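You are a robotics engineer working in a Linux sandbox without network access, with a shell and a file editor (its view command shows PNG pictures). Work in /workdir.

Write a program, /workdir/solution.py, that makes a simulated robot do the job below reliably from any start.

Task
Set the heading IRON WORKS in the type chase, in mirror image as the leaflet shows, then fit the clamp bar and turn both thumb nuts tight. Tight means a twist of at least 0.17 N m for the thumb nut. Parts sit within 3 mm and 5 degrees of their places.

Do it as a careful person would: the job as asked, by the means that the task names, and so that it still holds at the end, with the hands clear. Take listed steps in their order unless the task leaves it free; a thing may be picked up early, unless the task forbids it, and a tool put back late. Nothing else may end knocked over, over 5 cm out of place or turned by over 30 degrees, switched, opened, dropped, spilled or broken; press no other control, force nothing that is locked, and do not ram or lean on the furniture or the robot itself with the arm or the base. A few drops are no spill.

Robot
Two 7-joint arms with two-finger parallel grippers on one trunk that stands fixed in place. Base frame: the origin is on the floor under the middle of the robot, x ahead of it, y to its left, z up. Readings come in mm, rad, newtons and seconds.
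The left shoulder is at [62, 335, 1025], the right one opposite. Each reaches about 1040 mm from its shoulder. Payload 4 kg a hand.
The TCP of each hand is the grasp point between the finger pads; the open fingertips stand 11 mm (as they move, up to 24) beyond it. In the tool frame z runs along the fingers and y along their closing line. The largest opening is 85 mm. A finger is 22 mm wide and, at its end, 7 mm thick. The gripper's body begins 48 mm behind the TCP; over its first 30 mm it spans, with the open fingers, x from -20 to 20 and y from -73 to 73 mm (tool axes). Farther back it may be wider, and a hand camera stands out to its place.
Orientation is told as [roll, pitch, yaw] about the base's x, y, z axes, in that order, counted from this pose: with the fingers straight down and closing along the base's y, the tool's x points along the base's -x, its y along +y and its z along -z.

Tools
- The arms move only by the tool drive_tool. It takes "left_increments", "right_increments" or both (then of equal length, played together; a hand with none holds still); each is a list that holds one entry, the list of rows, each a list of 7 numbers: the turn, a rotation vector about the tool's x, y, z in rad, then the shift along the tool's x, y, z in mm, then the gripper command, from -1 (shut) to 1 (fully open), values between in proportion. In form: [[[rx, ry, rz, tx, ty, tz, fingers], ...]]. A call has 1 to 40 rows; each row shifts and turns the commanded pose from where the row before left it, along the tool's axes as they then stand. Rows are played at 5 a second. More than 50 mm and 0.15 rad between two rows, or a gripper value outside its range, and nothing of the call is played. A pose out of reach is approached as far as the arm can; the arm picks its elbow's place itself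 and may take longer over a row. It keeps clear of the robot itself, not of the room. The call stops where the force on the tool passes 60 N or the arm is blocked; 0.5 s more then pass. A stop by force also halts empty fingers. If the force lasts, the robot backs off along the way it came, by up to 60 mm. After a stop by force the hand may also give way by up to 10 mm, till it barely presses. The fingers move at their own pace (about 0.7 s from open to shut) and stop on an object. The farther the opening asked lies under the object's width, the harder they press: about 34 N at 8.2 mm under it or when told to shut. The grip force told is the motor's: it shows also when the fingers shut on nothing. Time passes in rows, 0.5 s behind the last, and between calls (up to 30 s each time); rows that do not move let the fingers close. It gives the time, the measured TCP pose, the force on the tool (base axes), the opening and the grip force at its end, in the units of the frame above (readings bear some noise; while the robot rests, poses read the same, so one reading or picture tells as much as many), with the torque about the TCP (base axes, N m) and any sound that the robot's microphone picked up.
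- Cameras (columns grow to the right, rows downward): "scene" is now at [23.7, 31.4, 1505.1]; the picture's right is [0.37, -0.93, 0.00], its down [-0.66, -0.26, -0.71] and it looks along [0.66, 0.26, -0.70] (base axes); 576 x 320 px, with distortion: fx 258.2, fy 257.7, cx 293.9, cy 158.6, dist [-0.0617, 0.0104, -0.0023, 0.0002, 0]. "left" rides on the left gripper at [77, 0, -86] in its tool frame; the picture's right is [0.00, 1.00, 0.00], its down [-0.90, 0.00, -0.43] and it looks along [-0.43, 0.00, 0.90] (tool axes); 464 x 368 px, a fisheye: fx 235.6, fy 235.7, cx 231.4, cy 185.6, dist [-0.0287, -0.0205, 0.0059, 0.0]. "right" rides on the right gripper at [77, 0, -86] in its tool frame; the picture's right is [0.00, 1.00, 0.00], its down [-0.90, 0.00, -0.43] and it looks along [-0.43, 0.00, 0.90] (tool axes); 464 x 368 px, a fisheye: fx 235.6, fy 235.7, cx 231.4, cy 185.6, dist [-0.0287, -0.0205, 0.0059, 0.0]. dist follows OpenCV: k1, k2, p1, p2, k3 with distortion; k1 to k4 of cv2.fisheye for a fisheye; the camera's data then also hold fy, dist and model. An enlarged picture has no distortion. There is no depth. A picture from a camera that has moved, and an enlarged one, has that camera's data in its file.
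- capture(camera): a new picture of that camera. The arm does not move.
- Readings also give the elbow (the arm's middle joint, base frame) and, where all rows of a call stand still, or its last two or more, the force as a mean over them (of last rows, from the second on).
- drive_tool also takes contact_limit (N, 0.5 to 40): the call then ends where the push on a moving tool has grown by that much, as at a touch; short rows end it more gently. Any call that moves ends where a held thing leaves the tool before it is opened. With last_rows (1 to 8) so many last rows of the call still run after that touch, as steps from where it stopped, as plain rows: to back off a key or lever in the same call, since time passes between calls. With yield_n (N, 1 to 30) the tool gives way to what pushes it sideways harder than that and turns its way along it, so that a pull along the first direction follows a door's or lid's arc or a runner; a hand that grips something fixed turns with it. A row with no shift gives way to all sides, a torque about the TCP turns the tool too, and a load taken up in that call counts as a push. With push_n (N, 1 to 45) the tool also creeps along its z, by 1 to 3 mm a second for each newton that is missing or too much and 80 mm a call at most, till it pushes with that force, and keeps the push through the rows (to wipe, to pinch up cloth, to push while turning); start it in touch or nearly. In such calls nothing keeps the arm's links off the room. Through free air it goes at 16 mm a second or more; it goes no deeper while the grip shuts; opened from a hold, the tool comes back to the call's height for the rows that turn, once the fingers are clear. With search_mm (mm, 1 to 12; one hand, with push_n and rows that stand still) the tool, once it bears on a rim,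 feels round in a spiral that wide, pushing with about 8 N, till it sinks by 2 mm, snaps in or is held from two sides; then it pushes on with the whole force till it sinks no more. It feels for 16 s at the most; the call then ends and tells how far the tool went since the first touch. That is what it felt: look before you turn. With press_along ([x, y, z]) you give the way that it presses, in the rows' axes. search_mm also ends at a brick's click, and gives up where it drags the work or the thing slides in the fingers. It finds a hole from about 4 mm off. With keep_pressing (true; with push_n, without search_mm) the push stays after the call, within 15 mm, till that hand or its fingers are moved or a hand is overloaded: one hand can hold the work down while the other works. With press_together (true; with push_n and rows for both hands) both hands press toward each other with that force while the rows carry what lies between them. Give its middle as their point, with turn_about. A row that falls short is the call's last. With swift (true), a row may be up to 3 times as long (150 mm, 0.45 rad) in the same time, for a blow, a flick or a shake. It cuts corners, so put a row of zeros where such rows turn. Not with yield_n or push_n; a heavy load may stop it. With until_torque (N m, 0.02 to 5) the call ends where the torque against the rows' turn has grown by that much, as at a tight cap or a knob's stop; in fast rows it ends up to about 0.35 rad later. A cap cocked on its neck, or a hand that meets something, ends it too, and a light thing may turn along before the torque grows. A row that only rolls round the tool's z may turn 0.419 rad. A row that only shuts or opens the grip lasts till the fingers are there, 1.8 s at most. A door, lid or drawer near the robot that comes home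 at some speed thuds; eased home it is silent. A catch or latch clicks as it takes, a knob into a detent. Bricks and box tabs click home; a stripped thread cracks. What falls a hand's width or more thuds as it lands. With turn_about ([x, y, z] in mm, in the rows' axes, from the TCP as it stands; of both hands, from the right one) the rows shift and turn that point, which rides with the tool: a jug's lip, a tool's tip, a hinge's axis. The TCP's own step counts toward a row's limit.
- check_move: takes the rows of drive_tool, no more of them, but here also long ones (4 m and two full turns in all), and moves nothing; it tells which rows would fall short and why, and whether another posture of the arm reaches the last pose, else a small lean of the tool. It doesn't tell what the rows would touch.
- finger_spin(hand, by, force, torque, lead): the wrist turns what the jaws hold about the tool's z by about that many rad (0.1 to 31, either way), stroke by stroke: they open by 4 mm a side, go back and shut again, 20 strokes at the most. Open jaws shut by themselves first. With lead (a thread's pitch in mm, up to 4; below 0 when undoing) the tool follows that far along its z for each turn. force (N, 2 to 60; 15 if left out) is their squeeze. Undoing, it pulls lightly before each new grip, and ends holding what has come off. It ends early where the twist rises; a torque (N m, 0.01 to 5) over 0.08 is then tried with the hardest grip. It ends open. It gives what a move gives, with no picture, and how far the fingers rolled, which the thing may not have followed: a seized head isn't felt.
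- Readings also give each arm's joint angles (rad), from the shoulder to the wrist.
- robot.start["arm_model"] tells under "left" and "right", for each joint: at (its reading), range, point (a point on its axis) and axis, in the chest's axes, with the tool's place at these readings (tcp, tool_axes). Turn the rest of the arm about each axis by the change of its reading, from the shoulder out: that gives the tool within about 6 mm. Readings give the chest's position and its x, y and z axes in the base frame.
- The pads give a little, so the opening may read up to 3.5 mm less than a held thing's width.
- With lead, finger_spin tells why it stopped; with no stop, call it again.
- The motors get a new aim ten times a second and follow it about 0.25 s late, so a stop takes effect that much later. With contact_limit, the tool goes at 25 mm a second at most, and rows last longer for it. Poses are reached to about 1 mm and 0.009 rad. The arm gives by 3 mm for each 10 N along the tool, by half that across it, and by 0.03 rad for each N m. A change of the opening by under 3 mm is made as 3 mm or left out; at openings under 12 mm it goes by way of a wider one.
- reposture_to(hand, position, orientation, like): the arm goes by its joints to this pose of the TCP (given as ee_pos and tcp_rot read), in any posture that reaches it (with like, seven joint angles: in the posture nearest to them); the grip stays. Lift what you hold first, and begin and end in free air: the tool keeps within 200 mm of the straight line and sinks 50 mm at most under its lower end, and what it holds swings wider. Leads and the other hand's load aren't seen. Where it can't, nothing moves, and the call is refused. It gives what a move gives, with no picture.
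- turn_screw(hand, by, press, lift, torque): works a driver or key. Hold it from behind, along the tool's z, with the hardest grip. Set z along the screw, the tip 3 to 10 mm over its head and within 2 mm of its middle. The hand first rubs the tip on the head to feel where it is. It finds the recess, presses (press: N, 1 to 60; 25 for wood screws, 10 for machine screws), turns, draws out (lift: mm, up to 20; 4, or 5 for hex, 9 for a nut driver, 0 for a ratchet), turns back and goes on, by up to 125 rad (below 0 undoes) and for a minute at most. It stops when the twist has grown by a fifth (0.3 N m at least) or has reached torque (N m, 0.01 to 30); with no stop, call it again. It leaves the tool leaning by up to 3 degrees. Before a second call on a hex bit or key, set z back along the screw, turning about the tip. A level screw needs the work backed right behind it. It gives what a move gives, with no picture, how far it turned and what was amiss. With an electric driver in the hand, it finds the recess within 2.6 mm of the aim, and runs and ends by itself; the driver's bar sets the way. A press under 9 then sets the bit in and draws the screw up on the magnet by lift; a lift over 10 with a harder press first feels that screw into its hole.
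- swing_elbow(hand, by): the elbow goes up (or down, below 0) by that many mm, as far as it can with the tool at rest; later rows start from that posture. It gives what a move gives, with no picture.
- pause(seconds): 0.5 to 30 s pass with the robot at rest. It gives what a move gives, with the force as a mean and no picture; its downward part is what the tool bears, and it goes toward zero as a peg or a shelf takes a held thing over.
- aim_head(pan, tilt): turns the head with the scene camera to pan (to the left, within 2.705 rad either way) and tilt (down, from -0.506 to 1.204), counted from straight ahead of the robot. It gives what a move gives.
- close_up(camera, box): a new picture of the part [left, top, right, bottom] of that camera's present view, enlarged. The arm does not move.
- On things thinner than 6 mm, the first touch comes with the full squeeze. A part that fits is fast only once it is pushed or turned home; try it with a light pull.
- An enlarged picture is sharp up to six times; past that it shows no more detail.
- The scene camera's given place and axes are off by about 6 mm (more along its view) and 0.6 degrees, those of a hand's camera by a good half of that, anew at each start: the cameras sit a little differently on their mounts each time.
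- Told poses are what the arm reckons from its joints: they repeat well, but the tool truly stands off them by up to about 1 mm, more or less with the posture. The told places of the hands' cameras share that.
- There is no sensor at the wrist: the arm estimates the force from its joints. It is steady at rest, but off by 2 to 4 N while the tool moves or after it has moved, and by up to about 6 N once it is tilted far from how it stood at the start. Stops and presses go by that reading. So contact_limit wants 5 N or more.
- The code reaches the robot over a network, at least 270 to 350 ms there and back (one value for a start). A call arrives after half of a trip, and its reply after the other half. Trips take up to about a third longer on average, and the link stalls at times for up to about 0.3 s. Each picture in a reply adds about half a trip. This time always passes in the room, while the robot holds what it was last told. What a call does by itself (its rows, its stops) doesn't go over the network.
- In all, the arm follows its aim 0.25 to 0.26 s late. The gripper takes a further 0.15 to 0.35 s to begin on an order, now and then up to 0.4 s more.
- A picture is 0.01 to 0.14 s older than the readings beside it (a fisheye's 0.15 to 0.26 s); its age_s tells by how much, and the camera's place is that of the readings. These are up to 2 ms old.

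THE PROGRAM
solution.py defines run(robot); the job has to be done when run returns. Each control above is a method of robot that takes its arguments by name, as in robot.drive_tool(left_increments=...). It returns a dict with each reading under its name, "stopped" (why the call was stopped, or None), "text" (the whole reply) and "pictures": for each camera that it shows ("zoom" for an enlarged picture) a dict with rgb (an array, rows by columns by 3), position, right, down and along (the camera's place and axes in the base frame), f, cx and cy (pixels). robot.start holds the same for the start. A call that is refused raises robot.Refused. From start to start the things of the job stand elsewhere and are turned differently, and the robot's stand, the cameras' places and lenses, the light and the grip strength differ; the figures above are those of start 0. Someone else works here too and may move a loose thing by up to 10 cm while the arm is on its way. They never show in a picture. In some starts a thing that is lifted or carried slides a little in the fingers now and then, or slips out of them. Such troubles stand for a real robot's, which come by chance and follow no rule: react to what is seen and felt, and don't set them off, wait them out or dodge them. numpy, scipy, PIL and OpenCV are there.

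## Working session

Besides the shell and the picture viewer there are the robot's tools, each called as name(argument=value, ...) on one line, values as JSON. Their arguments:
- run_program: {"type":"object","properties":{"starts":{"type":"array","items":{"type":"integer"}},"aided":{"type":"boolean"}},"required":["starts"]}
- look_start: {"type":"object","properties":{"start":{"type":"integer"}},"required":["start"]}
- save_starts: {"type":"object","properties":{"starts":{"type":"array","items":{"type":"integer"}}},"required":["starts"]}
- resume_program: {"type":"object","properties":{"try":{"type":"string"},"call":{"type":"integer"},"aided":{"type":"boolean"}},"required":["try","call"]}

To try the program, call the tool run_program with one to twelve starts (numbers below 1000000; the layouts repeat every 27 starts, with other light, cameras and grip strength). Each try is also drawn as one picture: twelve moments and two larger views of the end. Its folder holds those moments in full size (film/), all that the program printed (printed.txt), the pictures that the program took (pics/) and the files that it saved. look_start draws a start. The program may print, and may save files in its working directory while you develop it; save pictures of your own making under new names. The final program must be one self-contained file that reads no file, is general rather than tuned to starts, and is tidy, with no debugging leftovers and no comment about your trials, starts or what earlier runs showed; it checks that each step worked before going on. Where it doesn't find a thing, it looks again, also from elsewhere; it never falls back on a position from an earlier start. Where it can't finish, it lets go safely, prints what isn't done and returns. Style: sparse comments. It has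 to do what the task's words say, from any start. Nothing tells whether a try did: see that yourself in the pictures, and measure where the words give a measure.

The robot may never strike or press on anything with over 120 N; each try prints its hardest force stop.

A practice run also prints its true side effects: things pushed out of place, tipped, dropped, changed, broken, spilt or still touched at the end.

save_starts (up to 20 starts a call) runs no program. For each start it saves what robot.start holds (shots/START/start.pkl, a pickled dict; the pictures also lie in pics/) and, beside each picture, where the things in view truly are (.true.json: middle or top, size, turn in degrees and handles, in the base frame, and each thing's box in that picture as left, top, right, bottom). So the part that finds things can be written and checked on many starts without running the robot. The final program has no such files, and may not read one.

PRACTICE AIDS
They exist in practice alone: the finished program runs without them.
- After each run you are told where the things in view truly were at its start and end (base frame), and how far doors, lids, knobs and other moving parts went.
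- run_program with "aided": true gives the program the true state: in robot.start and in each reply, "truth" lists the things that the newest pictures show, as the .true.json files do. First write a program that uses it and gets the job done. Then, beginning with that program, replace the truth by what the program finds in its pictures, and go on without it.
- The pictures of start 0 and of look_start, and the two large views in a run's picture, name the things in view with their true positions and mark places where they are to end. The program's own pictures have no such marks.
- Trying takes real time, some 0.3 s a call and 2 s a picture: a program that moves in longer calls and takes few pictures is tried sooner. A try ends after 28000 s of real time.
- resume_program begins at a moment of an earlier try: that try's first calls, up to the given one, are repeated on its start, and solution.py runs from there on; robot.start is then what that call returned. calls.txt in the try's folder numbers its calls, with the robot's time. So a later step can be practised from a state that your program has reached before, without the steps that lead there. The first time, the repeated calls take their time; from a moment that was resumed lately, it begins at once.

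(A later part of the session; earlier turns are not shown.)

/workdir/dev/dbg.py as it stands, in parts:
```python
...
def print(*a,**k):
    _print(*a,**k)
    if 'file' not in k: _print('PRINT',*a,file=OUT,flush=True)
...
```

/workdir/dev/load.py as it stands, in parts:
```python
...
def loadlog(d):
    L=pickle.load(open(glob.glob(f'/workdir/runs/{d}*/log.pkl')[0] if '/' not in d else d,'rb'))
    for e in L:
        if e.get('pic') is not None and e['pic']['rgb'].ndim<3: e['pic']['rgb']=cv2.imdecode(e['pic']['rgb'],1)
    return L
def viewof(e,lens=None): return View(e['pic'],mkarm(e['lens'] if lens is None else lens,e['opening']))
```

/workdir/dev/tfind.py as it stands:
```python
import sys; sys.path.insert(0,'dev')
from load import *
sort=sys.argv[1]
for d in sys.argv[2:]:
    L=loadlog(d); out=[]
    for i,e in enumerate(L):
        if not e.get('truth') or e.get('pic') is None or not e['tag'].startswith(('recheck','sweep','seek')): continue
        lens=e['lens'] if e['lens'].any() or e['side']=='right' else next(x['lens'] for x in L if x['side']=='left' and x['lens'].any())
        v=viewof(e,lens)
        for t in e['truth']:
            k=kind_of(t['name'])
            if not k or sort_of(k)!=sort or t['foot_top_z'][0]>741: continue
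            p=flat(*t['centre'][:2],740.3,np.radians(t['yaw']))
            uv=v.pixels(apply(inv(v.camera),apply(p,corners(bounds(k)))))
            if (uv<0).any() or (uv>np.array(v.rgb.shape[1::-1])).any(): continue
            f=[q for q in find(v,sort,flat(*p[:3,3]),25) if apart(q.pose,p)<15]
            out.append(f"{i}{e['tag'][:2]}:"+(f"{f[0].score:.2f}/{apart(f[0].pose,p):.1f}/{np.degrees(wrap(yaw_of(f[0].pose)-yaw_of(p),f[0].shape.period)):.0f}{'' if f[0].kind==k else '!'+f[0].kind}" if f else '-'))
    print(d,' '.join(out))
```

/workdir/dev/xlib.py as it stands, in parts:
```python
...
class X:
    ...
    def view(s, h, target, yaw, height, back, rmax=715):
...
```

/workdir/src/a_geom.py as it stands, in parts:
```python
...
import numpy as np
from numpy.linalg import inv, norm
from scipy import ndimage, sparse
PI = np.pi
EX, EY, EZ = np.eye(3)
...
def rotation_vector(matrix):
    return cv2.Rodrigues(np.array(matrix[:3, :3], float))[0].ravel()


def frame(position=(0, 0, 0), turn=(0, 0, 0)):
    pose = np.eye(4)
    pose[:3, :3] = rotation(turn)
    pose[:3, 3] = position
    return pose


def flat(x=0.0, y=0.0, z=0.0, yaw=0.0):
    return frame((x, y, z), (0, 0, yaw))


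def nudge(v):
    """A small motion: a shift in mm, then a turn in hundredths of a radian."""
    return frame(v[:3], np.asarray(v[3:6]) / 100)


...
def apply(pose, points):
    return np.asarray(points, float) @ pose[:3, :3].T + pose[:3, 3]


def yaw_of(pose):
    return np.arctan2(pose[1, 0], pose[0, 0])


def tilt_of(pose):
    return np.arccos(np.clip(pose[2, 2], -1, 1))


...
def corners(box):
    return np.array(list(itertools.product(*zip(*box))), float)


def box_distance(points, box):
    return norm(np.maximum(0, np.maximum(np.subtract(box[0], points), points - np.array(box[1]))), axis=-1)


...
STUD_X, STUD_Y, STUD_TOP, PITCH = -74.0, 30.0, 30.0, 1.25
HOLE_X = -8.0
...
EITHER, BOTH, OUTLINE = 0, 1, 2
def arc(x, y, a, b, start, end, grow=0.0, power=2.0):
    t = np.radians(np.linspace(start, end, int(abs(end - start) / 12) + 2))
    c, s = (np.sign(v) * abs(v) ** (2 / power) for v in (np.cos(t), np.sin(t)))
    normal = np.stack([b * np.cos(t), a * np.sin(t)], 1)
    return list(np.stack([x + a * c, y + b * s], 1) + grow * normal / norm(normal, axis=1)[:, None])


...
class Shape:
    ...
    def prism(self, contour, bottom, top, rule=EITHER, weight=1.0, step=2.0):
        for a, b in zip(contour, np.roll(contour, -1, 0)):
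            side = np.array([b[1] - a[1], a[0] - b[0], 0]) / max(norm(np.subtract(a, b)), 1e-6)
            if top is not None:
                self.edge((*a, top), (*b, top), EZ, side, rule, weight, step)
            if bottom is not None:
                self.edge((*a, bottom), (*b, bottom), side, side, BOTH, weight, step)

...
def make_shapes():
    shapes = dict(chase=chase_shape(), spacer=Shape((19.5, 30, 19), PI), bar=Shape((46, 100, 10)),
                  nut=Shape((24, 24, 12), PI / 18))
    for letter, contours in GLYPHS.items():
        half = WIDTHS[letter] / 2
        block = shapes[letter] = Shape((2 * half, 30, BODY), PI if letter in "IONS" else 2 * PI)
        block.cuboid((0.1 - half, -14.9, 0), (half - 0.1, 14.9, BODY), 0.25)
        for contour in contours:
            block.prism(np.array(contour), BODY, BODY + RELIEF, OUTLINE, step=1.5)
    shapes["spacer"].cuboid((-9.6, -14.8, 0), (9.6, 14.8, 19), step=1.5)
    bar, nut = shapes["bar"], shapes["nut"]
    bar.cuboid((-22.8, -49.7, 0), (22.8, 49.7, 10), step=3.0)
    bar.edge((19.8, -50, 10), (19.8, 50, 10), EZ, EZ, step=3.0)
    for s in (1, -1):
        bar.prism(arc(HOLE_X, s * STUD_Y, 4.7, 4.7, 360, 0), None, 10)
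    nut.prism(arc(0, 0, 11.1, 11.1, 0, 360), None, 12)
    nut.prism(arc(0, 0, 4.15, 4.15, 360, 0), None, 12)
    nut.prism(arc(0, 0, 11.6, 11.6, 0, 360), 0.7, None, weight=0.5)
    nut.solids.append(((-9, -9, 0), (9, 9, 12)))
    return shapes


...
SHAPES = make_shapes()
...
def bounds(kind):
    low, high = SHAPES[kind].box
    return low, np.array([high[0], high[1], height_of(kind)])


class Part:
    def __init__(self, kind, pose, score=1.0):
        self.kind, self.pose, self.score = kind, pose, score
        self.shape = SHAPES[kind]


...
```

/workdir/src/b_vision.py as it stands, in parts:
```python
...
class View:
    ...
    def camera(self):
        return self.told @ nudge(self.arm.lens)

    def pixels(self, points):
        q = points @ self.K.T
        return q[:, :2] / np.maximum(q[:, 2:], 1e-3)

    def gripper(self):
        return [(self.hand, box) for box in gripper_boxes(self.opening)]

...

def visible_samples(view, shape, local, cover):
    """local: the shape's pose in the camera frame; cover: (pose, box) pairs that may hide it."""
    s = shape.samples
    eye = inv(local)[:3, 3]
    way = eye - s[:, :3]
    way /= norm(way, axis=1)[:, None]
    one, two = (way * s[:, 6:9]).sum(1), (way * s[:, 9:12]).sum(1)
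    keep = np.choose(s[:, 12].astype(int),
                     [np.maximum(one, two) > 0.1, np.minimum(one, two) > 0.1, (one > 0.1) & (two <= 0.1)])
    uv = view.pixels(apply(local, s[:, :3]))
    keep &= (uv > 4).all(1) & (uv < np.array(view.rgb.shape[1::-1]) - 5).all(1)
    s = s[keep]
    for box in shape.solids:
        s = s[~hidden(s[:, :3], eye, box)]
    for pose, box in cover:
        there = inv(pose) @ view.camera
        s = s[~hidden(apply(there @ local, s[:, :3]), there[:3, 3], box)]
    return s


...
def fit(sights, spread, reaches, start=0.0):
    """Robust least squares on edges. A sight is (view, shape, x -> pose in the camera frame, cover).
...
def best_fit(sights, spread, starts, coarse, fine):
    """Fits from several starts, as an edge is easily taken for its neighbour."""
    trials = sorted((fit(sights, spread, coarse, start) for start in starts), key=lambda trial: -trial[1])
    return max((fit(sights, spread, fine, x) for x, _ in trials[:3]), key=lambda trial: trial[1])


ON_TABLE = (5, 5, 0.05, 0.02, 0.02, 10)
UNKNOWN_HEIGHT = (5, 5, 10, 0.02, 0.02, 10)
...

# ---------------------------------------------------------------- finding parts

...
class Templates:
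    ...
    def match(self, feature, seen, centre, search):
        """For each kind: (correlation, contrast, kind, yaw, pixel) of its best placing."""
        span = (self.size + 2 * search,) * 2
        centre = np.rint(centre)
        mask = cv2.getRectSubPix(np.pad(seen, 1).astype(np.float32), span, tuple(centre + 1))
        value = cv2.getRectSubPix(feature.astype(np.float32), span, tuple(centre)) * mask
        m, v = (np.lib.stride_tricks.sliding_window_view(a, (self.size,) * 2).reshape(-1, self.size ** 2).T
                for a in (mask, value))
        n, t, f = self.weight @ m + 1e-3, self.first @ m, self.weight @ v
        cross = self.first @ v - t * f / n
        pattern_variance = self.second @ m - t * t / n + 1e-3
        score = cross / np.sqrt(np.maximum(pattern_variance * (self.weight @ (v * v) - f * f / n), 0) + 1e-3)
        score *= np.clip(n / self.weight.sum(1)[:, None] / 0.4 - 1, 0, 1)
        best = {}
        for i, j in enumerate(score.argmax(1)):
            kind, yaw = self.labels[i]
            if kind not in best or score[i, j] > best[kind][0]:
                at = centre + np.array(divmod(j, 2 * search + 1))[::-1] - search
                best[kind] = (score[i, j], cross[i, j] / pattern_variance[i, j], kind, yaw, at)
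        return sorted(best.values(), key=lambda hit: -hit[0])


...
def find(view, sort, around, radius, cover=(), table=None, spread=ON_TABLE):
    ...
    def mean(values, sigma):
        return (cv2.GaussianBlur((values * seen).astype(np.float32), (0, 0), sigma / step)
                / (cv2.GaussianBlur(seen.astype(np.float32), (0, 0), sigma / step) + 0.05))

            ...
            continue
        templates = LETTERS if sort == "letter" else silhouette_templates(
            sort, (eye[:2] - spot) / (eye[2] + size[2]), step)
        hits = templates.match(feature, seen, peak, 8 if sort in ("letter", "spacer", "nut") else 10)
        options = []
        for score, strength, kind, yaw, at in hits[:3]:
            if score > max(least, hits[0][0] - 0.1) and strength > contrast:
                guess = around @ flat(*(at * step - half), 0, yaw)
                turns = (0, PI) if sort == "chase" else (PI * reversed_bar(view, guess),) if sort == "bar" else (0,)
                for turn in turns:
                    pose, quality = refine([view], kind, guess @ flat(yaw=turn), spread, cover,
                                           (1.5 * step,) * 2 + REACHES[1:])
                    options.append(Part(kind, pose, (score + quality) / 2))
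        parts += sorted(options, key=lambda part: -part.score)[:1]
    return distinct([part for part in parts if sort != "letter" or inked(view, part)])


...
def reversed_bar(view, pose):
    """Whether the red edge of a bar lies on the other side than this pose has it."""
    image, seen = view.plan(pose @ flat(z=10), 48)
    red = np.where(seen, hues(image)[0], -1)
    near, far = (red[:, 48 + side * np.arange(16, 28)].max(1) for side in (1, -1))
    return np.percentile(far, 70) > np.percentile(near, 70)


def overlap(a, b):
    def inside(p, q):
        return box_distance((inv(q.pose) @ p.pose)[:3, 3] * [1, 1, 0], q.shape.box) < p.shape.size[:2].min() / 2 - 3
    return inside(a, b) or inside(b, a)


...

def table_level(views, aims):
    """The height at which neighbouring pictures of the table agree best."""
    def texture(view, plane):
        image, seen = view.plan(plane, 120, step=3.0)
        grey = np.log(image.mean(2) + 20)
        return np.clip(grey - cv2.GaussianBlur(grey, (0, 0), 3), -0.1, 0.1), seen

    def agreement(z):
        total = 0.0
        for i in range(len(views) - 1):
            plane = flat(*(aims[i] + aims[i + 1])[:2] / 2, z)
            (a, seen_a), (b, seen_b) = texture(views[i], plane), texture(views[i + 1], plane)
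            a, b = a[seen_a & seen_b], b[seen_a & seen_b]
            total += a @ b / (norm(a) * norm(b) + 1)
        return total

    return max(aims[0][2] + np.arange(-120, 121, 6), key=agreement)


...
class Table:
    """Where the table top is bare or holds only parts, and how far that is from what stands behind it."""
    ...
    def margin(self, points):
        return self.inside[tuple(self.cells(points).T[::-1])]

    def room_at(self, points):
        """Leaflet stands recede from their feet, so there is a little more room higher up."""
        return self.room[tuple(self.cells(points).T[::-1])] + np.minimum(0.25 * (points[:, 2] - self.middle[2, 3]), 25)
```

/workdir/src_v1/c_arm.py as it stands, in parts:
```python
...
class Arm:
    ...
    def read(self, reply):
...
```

View /tmp/a.png

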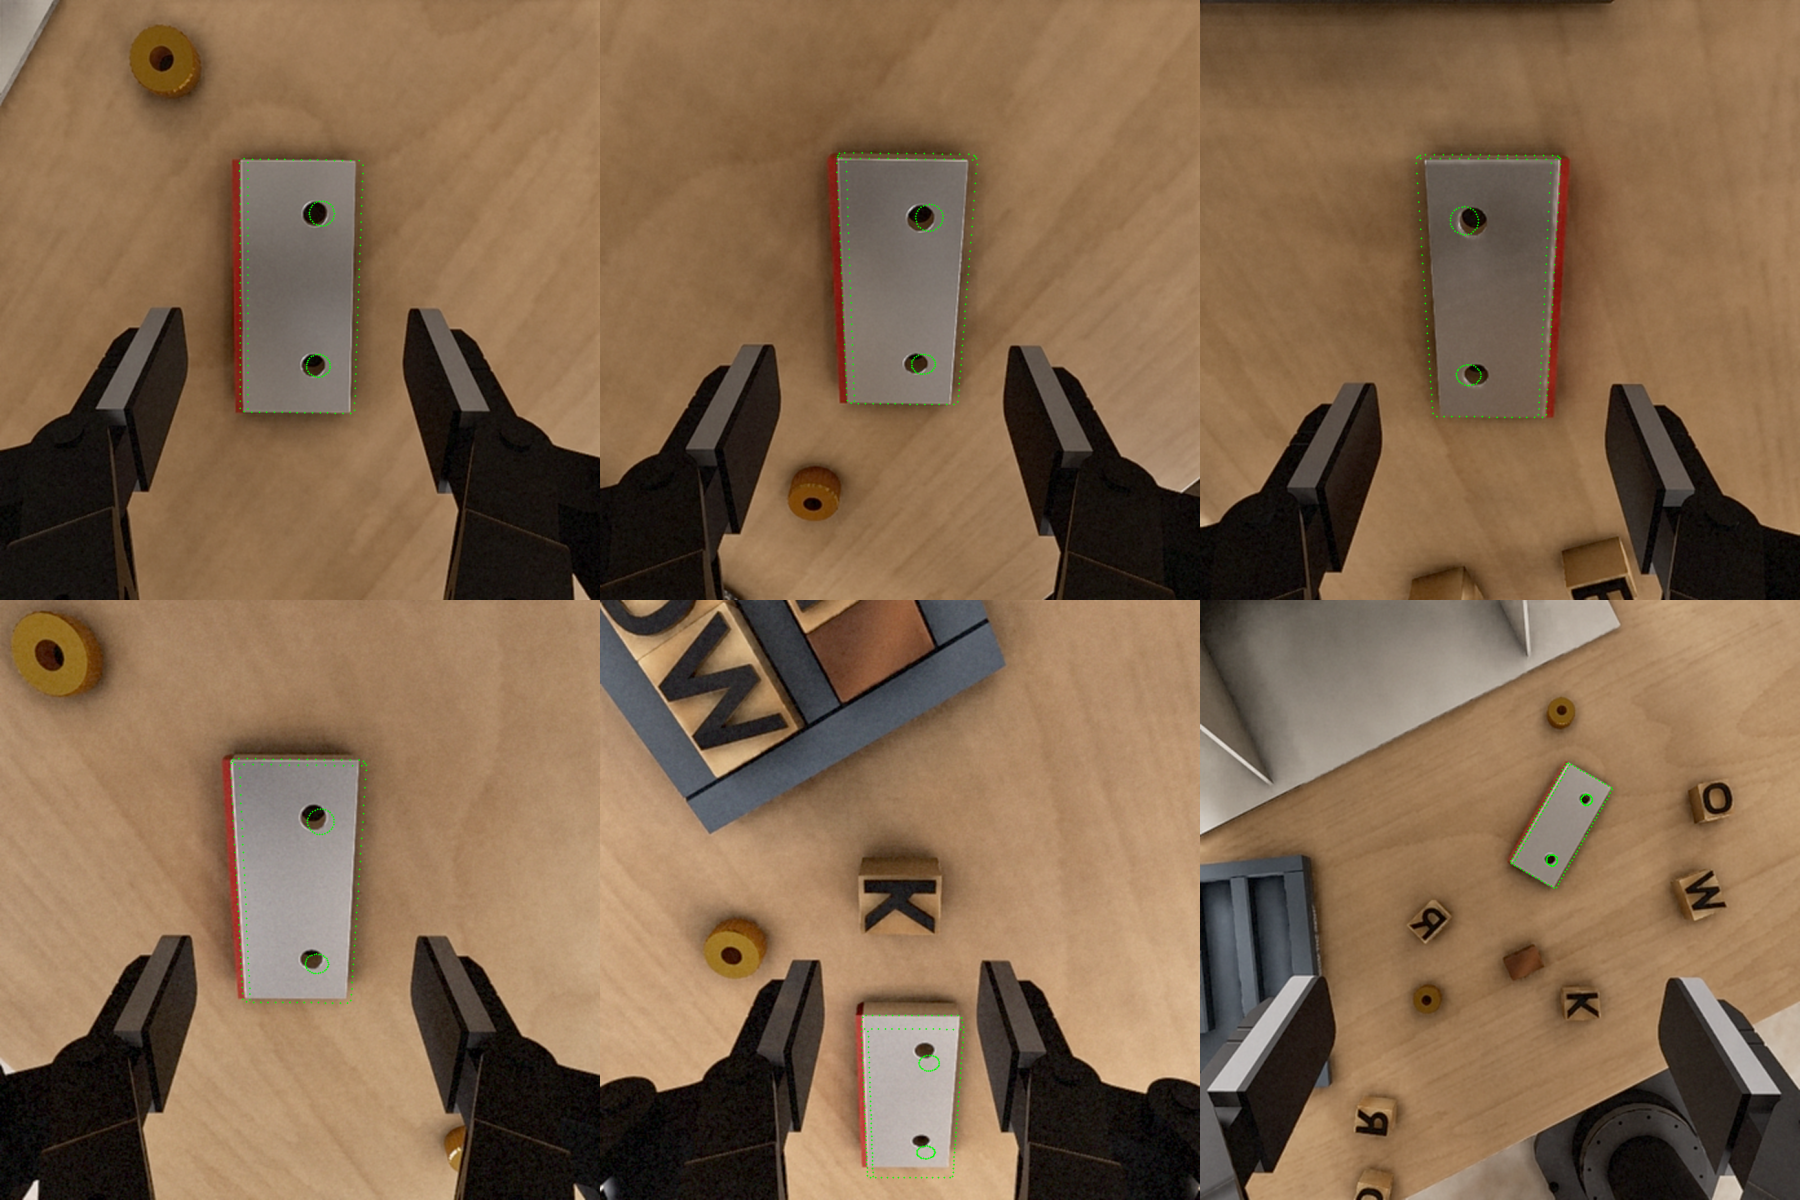

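```bash
cd /workdir && python - <<'E'
p='src/a_geom.py'; s=open(p).read()
s=s.replace("bar.prism(arc(HOLE_X, s * STUD_Y, 4.7, 4.7, 360, 0), None, 10)","bar.prism(arc(HOLE_X, s * STUD_Y, 4.7, 4.7, 360, 0), None, 10, weight=1.5)")
s=s.replace('''class Part:
    def __init__(self, kind, pose, score=1.0):
        self.kind, self.pose, self.score = kind, pose, score
        self.shape = SHAPES[kind]
''','''def centre_of(kind):
    return flat(z=SHAPES[kind].size[2] / 2)


def lowest(kind, pose):
    return apply(pose, corners(bounds(kind)))[:, 2].min()


class Part:
    def __init__(self, kind, pose, score=1.0):
        self.kind, self.pose, self.score = kind, pose, score
        self.shape = SHAPES[kind]

    @property
    def centre(self):
        return (self.pose @ centre_of(self.kind))[:3, 3]

    @property
    def upright(self):
        return tilt_of(self.pose) < 0.05

    @property
    def solid(self):
        return self.pose, bounds(self.kind)
''')
s=s.replace('''def yaw_of(pose):''','''def righting(direction):
    """The shortest turn that makes a direction point up."""
    axis = np.cross(direction, EZ)
    return frame(turn=(axis / norm(axis) if norm(axis) > 1e-6 else EX) * np.arctan2(norm(axis), direction[2]))


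def yaw_of(pose):''')
open(p,'w').write(s)

p='src/b_vision.py'; s=open(p).read()
a=s.index("ON_TABLE = (5"); b=s.index("# ---------------------------------------------------------------- finding parts")
s=s[:a]+'''def guesses(x=(0,), y=(0,), z=(0,), pitch=(0,)):
    return [np.array([a, b, c, 0, d, 0.0]) for a, b, c, d in itertools.product(x, y, z, pitch)]


ON_TABLE = (5, 5, 0.05, 0.02, 0.02, 10)
UNKNOWN_HEIGHT = (5, 5, 10, 0.02, 0.02, 10)
ANY_POSE = (4, 4, 4, 20, 20, 20)
REACHES = (2.5, 2.0, 1.5, 1.0, 0.7, 0.6)


def refine(views, kind, pose, spread=ON_TABLE, cover=(), reaches=REACHES, middle=None, starts=()):
    """The pose that fits the pictures best, and how well. spread is along and about the axes of middle."""
    if middle is None:
        middle = pose @ centre_of(kind)
    back = inv(middle) @ pose

    def sight(view):
        base = inv(view.camera) @ middle
        return view, SHAPES[kind], lambda x: base @ nudge(x) @ back, view.gripper() + list(cover)

    sights = [sight(view) for view in views]
    if starts:
        x, quality = best_fit(sights, spread, starts, (1.5, 1.2, 1, 0.8), (0.7, 0.6, 0.6))
    else:
        x, quality = fit(sights, spread, reaches)
    return middle @ nudge(x) @ back, quality


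'''+s[b:]
s=s.replace('''                turns = (0, PI) if sort == "chase" else (PI * reversed_bar(view, guess),) if sort == "bar" else (0,)
                for turn in turns:
                    pose, quality = refine([view], kind, guess @ flat(yaw=turn), spread, cover,
                                           (1.5 * step,) * 2 + REACHES[1:])
                    options.append(Part(kind, pose, (score + quality) / 2))
''','''                if sort == "bar":
                    fits = [refine([view], kind, guess @ flat(yaw=PI * reversed_bar(view, guess)), spread, cover,
                                   starts=guesses((0, 1.5, 3), (-4, -2, 0, 2, 4)))]
                else:
                    fits = [refine([view], kind, guess @ flat(yaw=turn), spread, cover, (1.5 * step,) * 2 + REACHES[1:])
                            for turn in ((0, PI) if sort == "chase" else (0,))]
                options += [Part(kind, pose, (score + quality) / 2) for pose, quality in fits]
''')
s=s.replace('''def overlap(a, b):
    def inside(p, q):
        return box_distance((inv(q.pose) @ p.pose)[:3, 3] * [1, 1, 0], q.shape.box) < p.shape.size[:2].min() / 2 - 3
''','''def overlap(a, b):
    def inside(p, q):
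        return box_distance(apply(inv(q.pose), p.centre), q.shape.box) < p.shape.size.min() / 2 - 3
''')
s=s.replace('''def table_level(views, aims):''','''def edge_maps(view, scale):
    """For eight directions, whether an edge runs that way near each pixel of the shrunken picture."""
    small = cv2.resize(view.smooth, None, fx=2 * scale, fy=2 * scale, interpolation=cv2.INTER_AREA)
    dx, dy = (cv2.Sobel(small, cv2.CV_32F, *order) / 8 for order in ((1, 0), (0, 1)))
    slopes = np.array([norm(dy * np.cos(a) - dx * np.sin(a), axis=2) for a in np.arange(8) * PI / 8])
    slopes /= small.mean(2) + 40
    steepest = slopes.max(0) + 1e-6
    maps = np.clip(steepest / 0.04 - 0.3, 0, 1) * (slopes / steepest) ** 10
    maps = np.array([cv2.resize(cv2.dilate(m.astype(np.float32), np.ones((3, 3))), None, fx=0.5, fy=0.5,
                                interpolation=cv2.INTER_AREA) for m in maps])
    return ndimage.gaussian_filter(maps - 0.5 * maps.mean(0), (0, 0.5, 0.5))


def orientations(kind):
    ups = np.array([d for d in itertools.product(range(-3, 4), repeat=3) if max(np.abs(d)) == 3], float)
    if kind == "nut":
        ups = np.array([(np.sin(a), 0, np.cos(a)) for a in np.arange(7) * PI / 12])
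    elif kind == "bar":
        ups = np.array([(x, y, 1) for x in np.arange(-5, 6) / 6 for y in np.arange(-4, 5) / 9])
    elif SHAPES[kind].period < 2 * PI:
        ups = ups[ups[:, 1] >= 0]
    turns = np.arange(0, 2 * PI - 0.01, PI / (30 if kind == "bar" else 12))
    return np.array([flat(yaw=turn)[:3, :3] @ righting(up)[:3, :3] for up in ups for turn in turns])


def edge_scores(view, kind, turns, centres):
    """How well the edges of a part match a picture, for each orientation and each of some nearby centres."""
    to_camera = inv(view.camera)
    middle = centres.mean(0)
    uv = view.pixels(apply(to_camera, middle + np.vstack([np.zeros(3), np.eye(3)])))
    scale = apply(to_camera, middle)[2] / view.K[0, 0] / 1.6
    project = scale * (uv[1:] - uv[0]).T @ turns
    s = SHAPES[kind].samples
    eye = view.camera[:3, 3] - middle
    eye = eye / norm(eye) @ turns
    weight = facing(s, eye @ s[:, 6:9].T, eye @ s[:, 9:12].T) * np.where(s[:, 12] == EITHER, 1, 0.4)
    weight /= weight.sum(1, keepdims=True) + 10
    offset = np.rint(project @ (s[:, :3] - centre_of(kind)[:3, 3]).T).astype(int)
    tangent = project @ s[:, 3:6].T
    direction = np.rint(np.arctan2(tangent[:, 1], tangent[:, 0]) * 8 / PI).astype(int) % 8
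    half = abs(offset).max()
    size = 2 * half + 1
    cell = (direction * size + offset[:, 1] + half) * size + offset[:, 0] + half
    used = np.nonzero(weight)
    templates = sparse.csr_matrix((weight[used].astype(np.float32), (used[0], cell[used])), (len(turns), 8 * size ** 2))
    maps = edge_maps(view, scale)
    at = np.rint((view.pixels(apply(to_camera, centres)) + 0.5) * scale - 0.5).astype(int)
    at, back = np.unique(np.clip(at, 0, np.array(maps.shape[:0:-1]) - 1), axis=0, return_inverse=True)
    windows = sliding_window_view(np.pad(maps, ((0, 0), (half, half), (half, half))), (size, size), (1, 2))
    return (templates @ np.moveaxis(windows[:, at[:, 1], at[:, 0]], 1, 3).reshape(-1, len(at)))[:, back.ravel()]


def depth_in(points, solids):
    """How deep each point lies in the solids; below zero, about how far it is from them."""
    depths = []
    for pose, (low, high) in solids:
        local = apply(inv(pose), points)
        depths.append(np.minimum(local - low, high - local).min(-1))
    return np.max(depths, axis=0)


def find_fallen(views, kind, around, radius, solids):
    """A part that lies in any pose on or among the solids, within radius of a point on the table."""
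    size, turns = SHAPES[kind].size, orientations(kind)
    tile = np.mgrid[-19:20:2.0, -19:20:2.0, 4:52:2.5].reshape(3, -1).T
    hits = []
    for offset in np.mgrid[-200:201:40, -200:201:40, 0:1].reshape(3, -1).T:
        if norm(offset) > radius:
            continue
        centres = around + offset + tile
        gap = -depth_in(centres, solids)
        centres = centres[(gap > size.min() / 2 - 3) & (gap < norm(np.sort(size)[:2]) / 2 + 4)]
        if len(centres):
            scores = sum(edge_scores(view, kind, turns, centres) for view in views)
            hits += [(scores[i, j], turns[i], centres[j]) for i, j in enumerate(scores.argmax(1))]
    body = apply(inv(centre_of(kind)), SHAPES[kind].samples[::3, :3])
    tried, found = [], []
    for _, turn, centre in sorted(hits, key=lambda hit: -hit[0])[:3000]:
        if len(tried) < 80 and depth_in(body @ turn.T + centre, solids).max() < 5 and not any(
                norm(centre - c) < 5 and np.trace(turn.T @ t) > 2.85 for t, c in tried):
            tried.append((turn, centre))
            pose, quality = refine(views, kind, frame(centre, rotation_vector(turn)) @ inv(centre_of(kind)), ANY_POSE,
                                   solids, (3, 2.5) + REACHES)
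            sunk = depth_in(apply(pose, SHAPES[kind].samples[:, :3]), solids).max()
            found.append(Part(kind, pose, quality - 0.1 * max(0, sunk - 2, -sunk - 2.5)))
    return sorted(found, key=lambda part: -part.score)


def table_level(views, aims):''')
s=s.replace('''def visible_samples(view, shape, local, cover):''','''def facing(samples, one, two):
    """Which edge samples show, given how far the two faces of each are turned to the eye."""
    return np.choose(samples[:, 12].astype(int),
                     [np.maximum(one, two) > 0.1, np.minimum(one, two) > 0.1, (one > 0.1) & (two <= 0.1)])


def visible_samples(view, shape, local, cover):''')
s=s.replace('''    one, two = (way * s[:, 6:9]).sum(1), (way * s[:, 9:12]).sum(1)
    keep = np.choose(s[:, 12].astype(int),
                     [np.maximum(one, two) > 0.1, np.minimum(one, two) > 0.1, (one > 0.1) & (two <= 0.1)])
''','''    keep = facing(s, (way * s[:, 6:9]).sum(1), (way * s[:, 9:12]).sum(1))
''')
s=s.replace("np.lib.stride_tricks.sliding_window_view","sliding_window_view")
open(p,'w').write(s)
p='src/a_geom.py'; s=open(p).read()
s=s.replace("from numpy.linalg import inv, norm","from numpy.lib.stride_tricks import sliding_window_view\nfrom numpy.linalg import inv, norm")
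open(p,'w').write(s)
E
python dev/tfind.py bar 012_start12 012_start3; python dev/tfind.py letter 012_start12 012_start3;  python dev/tfind.py spacer 012_start12 012_start3
```

```text
012_start12 3sw:0.80/1.5/0 4sw:0.78/1.7/-0 40re:- 44re:- 63re:0.80/1.1/0 64re:0.83/0.9/0 67re:0.81/1.3/-0
012_start3 3sw:0.72/2.0/-1 4sw:- 52re:0.68/7.4/-1 60re:0.79/0.8/-1
012_start12 0sw:- 0sw:0.86/2.3/-1 0sw:0.92/1.2/3 0sw:0.86/1.3/-1 1sw:0.88/1.3/0 1sw:- 1sw:0.88/1.1/-1 1sw:- 1sw:0.92/0.8/2 1sw:0.90/1.1/0 2sw:- 2sw:0.84/1.7/-1 2sw:0.84/0.8/-0 2sw:0.89/1.0/0 2sw:0.83/2.1/-2 3sw:- 3sw:0.84/1.8/-1 3sw:0.88/2.4/1 3sw:0.86/1.3/0 3sw:0.89/1.9/-0 4sw:0.83/1.3/1 4sw:0.90/1.7/0 4sw:- 4sw:0.87/1.1/0 12re:0.84/0.5/-0 16re:0.91/0.6/0 20re:0.77/1.8/-0 24re:0.75/2.1/-2 24re:0.81/1.0/-0 25se:0.76/1.4/-1 25se:0.92/0.6/0 26re:0.74/1.8/-1 26re:0.87/0.9/0 30re:0.90/1.1/-0 34re:- 39re:0.82/1.2/-0 39re:0.80/1.2/0 40re:- 40re:0.90/1.0/-0 44re:0.80/0.5/-0 45re:0.88/1.2/-0 45re:- 49re:0.75/1.6/-1 50re:0.79/2.0/-1 54re:0.89/1.7/-0 58re:0.88/1.3/1 58re:0.86/1.8/-0 59re:0.88/0.8/0 59re:0.83/1.8/0
012_start3 0sw:0.83/2.2/2 0sw:- 0sw:0.68/0.2/-1 0sw:- 0sw:0.87/1.4/2 0sw:0.83/1.2/-0 1sw:0.83/1.2/0 1sw:0.78/0.1/-1 1sw:0.76/1.5/3 1sw:0.74/2.1/-0 1sw:- 1sw:0.77/0.7/-3 1sw:0.87/0.4/3 1sw:0.82/1.0/-0 2sw:0.87/0.5/2 2sw:0.81/1.1/-1 2sw:0.83/1.8/0 2sw:0.65/0.2/27 2sw:- 2sw:0.82/1.1/-1 3sw:0.82/0.3/1 3sw:0.84/1.0/0 4sw:0.54/9.9/-8!I 10re:0.73/0.8/1 10re:0.80/0.5/-1 11re:0.75/0.9/1 11re:0.74/0.7/-1 12se:0.82/1.2/-0 12se:0.79/1.5/1 12se:0.80/0.3/0 12se:0.80/1.0/-1 12se:0.90/1.9/1 13re:- 13re:0.75/2.2/-0 13re:0.64/2.0/-1 13re:0.74/1.2/-2 17re:0.83/1.7/0 17re:0.76/1.2/-0 17re:0.86/1.1/-0 21re:0.75/1.1/-1 21re:- 21re:0.86/1.3/0 25re:0.82/1.4/-1 29re:0.86/1.4/-0 29re:0.77/1.4/-1 33re:- 34re:- 34re:0.86/0.9/-1 38re:0.84/1.3/-0 39re:0.87/1.0/-0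 39re:0.81/0.7/0 43re:0.77/0.5/0 43re:0.75/1.2/-1 47re:0.76/1.0/-1 51re:0.80/1.2/0 52re:0.78/1.0/-0 56re:0.88/0.8/1
012_start12 1sw:0.88/1.0/-0 2sw:0.86/2.5/-1 2sw:0.92/0.3/0 3sw:0.92/1.7/-1 4sw:- 12re:0.92/0.8/0 34re:0.94/1.5/-1
012_start3 0sw:- 0sw:0.87/2.7/-2 1sw:0.89/0.5/-0 1sw:0.79/1.4/0 2sw:0.90/0.9/0 2sw:0.90/1.4/-1 10re:0.91/1.4/-1 11re:0.90/0.7/-0 12se:0.90/1.3/-0 13re:0.87/1.5/-1 33re:0.88/1.1/-1 34re:0.93/0.8/-0
```

```bash
cd /workdir && python - <<'E'
import glob,json,collections
seen=collections.defaultdict(set)
for n in range(27):
    for f in glob.glob(f'shots/{n}/**/*.true.json',recursive=True):
        t=json.load(open(f)); t=t.get('things',t) if isinstance(t,dict) else t
        for q in t:
            if not (q['name'].startswith('letter') or q['name'] in('spacing block','thumb nut','clamp bar','type chase')):
                c=q['centre']
                if -420<c[1]<900: seen[q['name']].add((n,*map(int,c),*map(int,q['size']),int(q['yaw']),q.get('tilt')))
for k,v in seen.items(): print(k,sorted(v)[:8])
E
```

```text
(no output)
```

View /workdir/runs/012_start12/film/11_1146s.png

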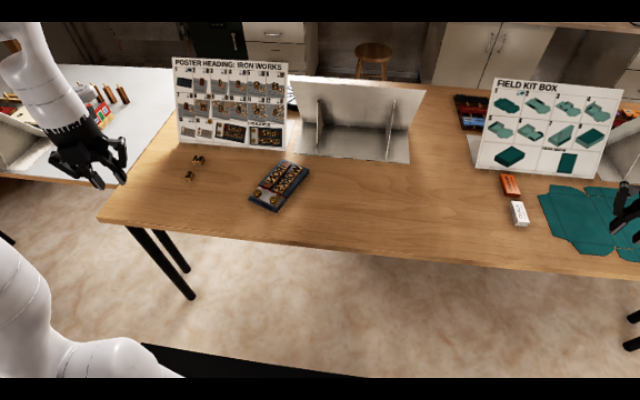

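```bash
cd /workdir && python - <<'E'
import pickle,glob
for d in sorted(glob.glob('runs/*/log.pkl')):
    try: L=pickle.load(open(d,'rb'))
    except Exception as e: continue
    s=set()
    for e in (L if isinstance(L,list) else []):
        if isinstance(e,dict):
            for t in e.get('truth') or []:
                if 'leaflet' in t['name']: s.add(str((t['name'],t['centre'],t['size'],t['yaw'],t['tilt'],t['foot_top_z'])))
    print(d,*s,sep='\n   ')
E
python - <<'E'
import sys; sys.path.insert(0,'/workdir/dev')
from load import *
L=loadlog('012_start12')
V=[viewof(e,L[12]['lens']) for e in L[:5]]
t=Table(V,flat(690,220,740.6),L[10]['chase'])
im=np.dstack([t.inside>0,np.clip(t.room,0,100)/100,t.inside>0]).astype(np.float32)
cv2.imwrite('/tmp/a.png',cv2.resize((im*255).astype(np.uint8),None,fx=2,fy=2))
for y in range(-300,800,50):
    xs=np.arange(400,1200,4.); r=t.room_at(np.stack([xs,0*xs+y,0*xs+740.6],1)); m=t.margin(np.stack([xs,0*xs+y,0*xs+740],1))
    print(y,xs[np.argmax(r<0)],xs[np.argmax(m>0)],end=' | ')
E
```

```text
runs/005_start3/log.pkl
   ('slide leaflet', [956.0, 25.0, 873.0], [420.0, 193.0, 265.0], 90.0, 0, [740.0, 1005.0])
runs/006_start3/log.pkl
runs/007_start9/log.pkl
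   ('type leaflet', [929.0, 560.0, 873.0], [420.0, 193.0, 265.0], -87.0, 0, [740.0, 1005.0])
   ('slide leaflet', [956.0, 25.0, 873.0], [420.0, 193.0, 265.0], 90.0, 0, [740.0, 1005.0])
   ('type leaflet', [913.0, 570.0, 873.0], [420.0, 193.0, 265.0], -91.0, 0, [740.0, 1005.0])
runs/008_start18/log.pkl
runs/009_start0/log.pkl
   ('slide leaflet', [956.0, 25.0, 873.0], [420.0, 193.0, 265.0], 90.0, 0, [740.0, 1005.0])
runs/009_start12/log.pkl
runs/009_start15/log.pkl
   ('slide leaflet', [956.0, 75.0, 873.0], [420.0, 193.0, 265.0], 90.0, 0, [740.0, 1005.0])
runs/009_start16/log.pkl
   ('slide leaflet', [956.0, 25.0, 873.0], [420.0, 193.0, 265.0], 90.0, 0, [740.0, 1005.0])
runs/010_start21/log.pkl
   ('slide leaflet', [956.0, 25.0, 873.0], [420.0, 193.0, 265.0], 90.0, 0, [740.0, 1005.0])
   ('type leaflet', [964.0, 475.0, 873.0], [420.0, 193.0, 265.0], -90.0, 0, [740.0, 1005.0])
runs/011_start3/log.pkl
   ('slide leaflet', [956.0, 25.0, 873.0], [420.0, 193.0, 265.0], 90.0, 0, [740.0, 1005.0])
runs/012_start12/log.pkl
   ('slide leaflet', [956.0, 25.0, 873.0], [420.0, 193.0, 265.0], 90.0, 0, [740.0, 1005.0])
   ('type leaflet', [964.0, 475.0, 873.0], [420.0, 193.0, 265.0], -90.0, 0, [740.0, 1005.0])
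runs/012_start16/log.pkl
   ('slide leaflet', [956.0, 25.0, 873.0], [420.0, 193.0, 265.0], 90.0, 0, [740.0, 1005.0])
runs/012_start3/log.pkl
   ('slide leaflet', [956.0, 25.0, 873.0], [420.0, 193.0, 265.0], 90.0, 0, [740.0, 1005.0])
   ('type leaflet', [967.0, 490.0, 873.0], [420.0, 193.0, 265.0], -95.0, 0, [740.0, 1005.0])
-300 940.0 492.0 | -250 988.0 524.0 | -200 1012.0 492.0 | -150 860.0 492.0 | -100 860.0 492.0 | -50 860.0 492.0 | 0 860.0 492.0 | 50 860.0 492.0 | 100 860.0 492.0 | 150 860.0 492.0 | 200 860.0 492.0 | 250 860.0 492.0 | 300 868.0 492.0 | 350 868.0 492.0 | 400 868.0 492.0 | 450 868.0 492.0 | 500 868.0 492.0 | 550 868.0 492.0 | 600 868.0 492.0 | 650 868.0 492.0 | 700 812.0 500.0 | 750 748.0 548.0 | 
```

```bash
cd /workdir && python - <<'E'
import sys; sys.path.insert(0,'/workdir/dev')
from load import *
st=pickle.load(open('shots/12/start.pkl','rb')); p=st['pictures']['scene']
im=cv2.resize(p['rgb'][...,::-1],None,fx=3,fy=3,interpolation=cv2.INTER_CUBIC)
R=np.stack([p[k] for k in('right','down','along')],0); K=np.array([[p['f'],0,p['cx']],[0,p['fy'],p['cy']],[0,0,1.]])
def pr(P): return (cv2.projectPoints((np.array(P,float)-p['position'])@R.T,np.zeros(3),np.zeros(3),K,np.array(p['dist']))[0][:,0]+.5)*3
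for x,c in ((868,(0,0,255)),(928,(0,255,0)),(988,(255,0,0))):
    for y0,y1 in((265,685),(-185,235)):
        cv2.polylines(im,[pr([(x,y,1005) for y in np.linspace(y0,y1,9)]).astype(np.int32)],False,c,1)
cv2.imwrite('/tmp/a.png',im[:600,300:1400])
E
```

```text
(no output)
```

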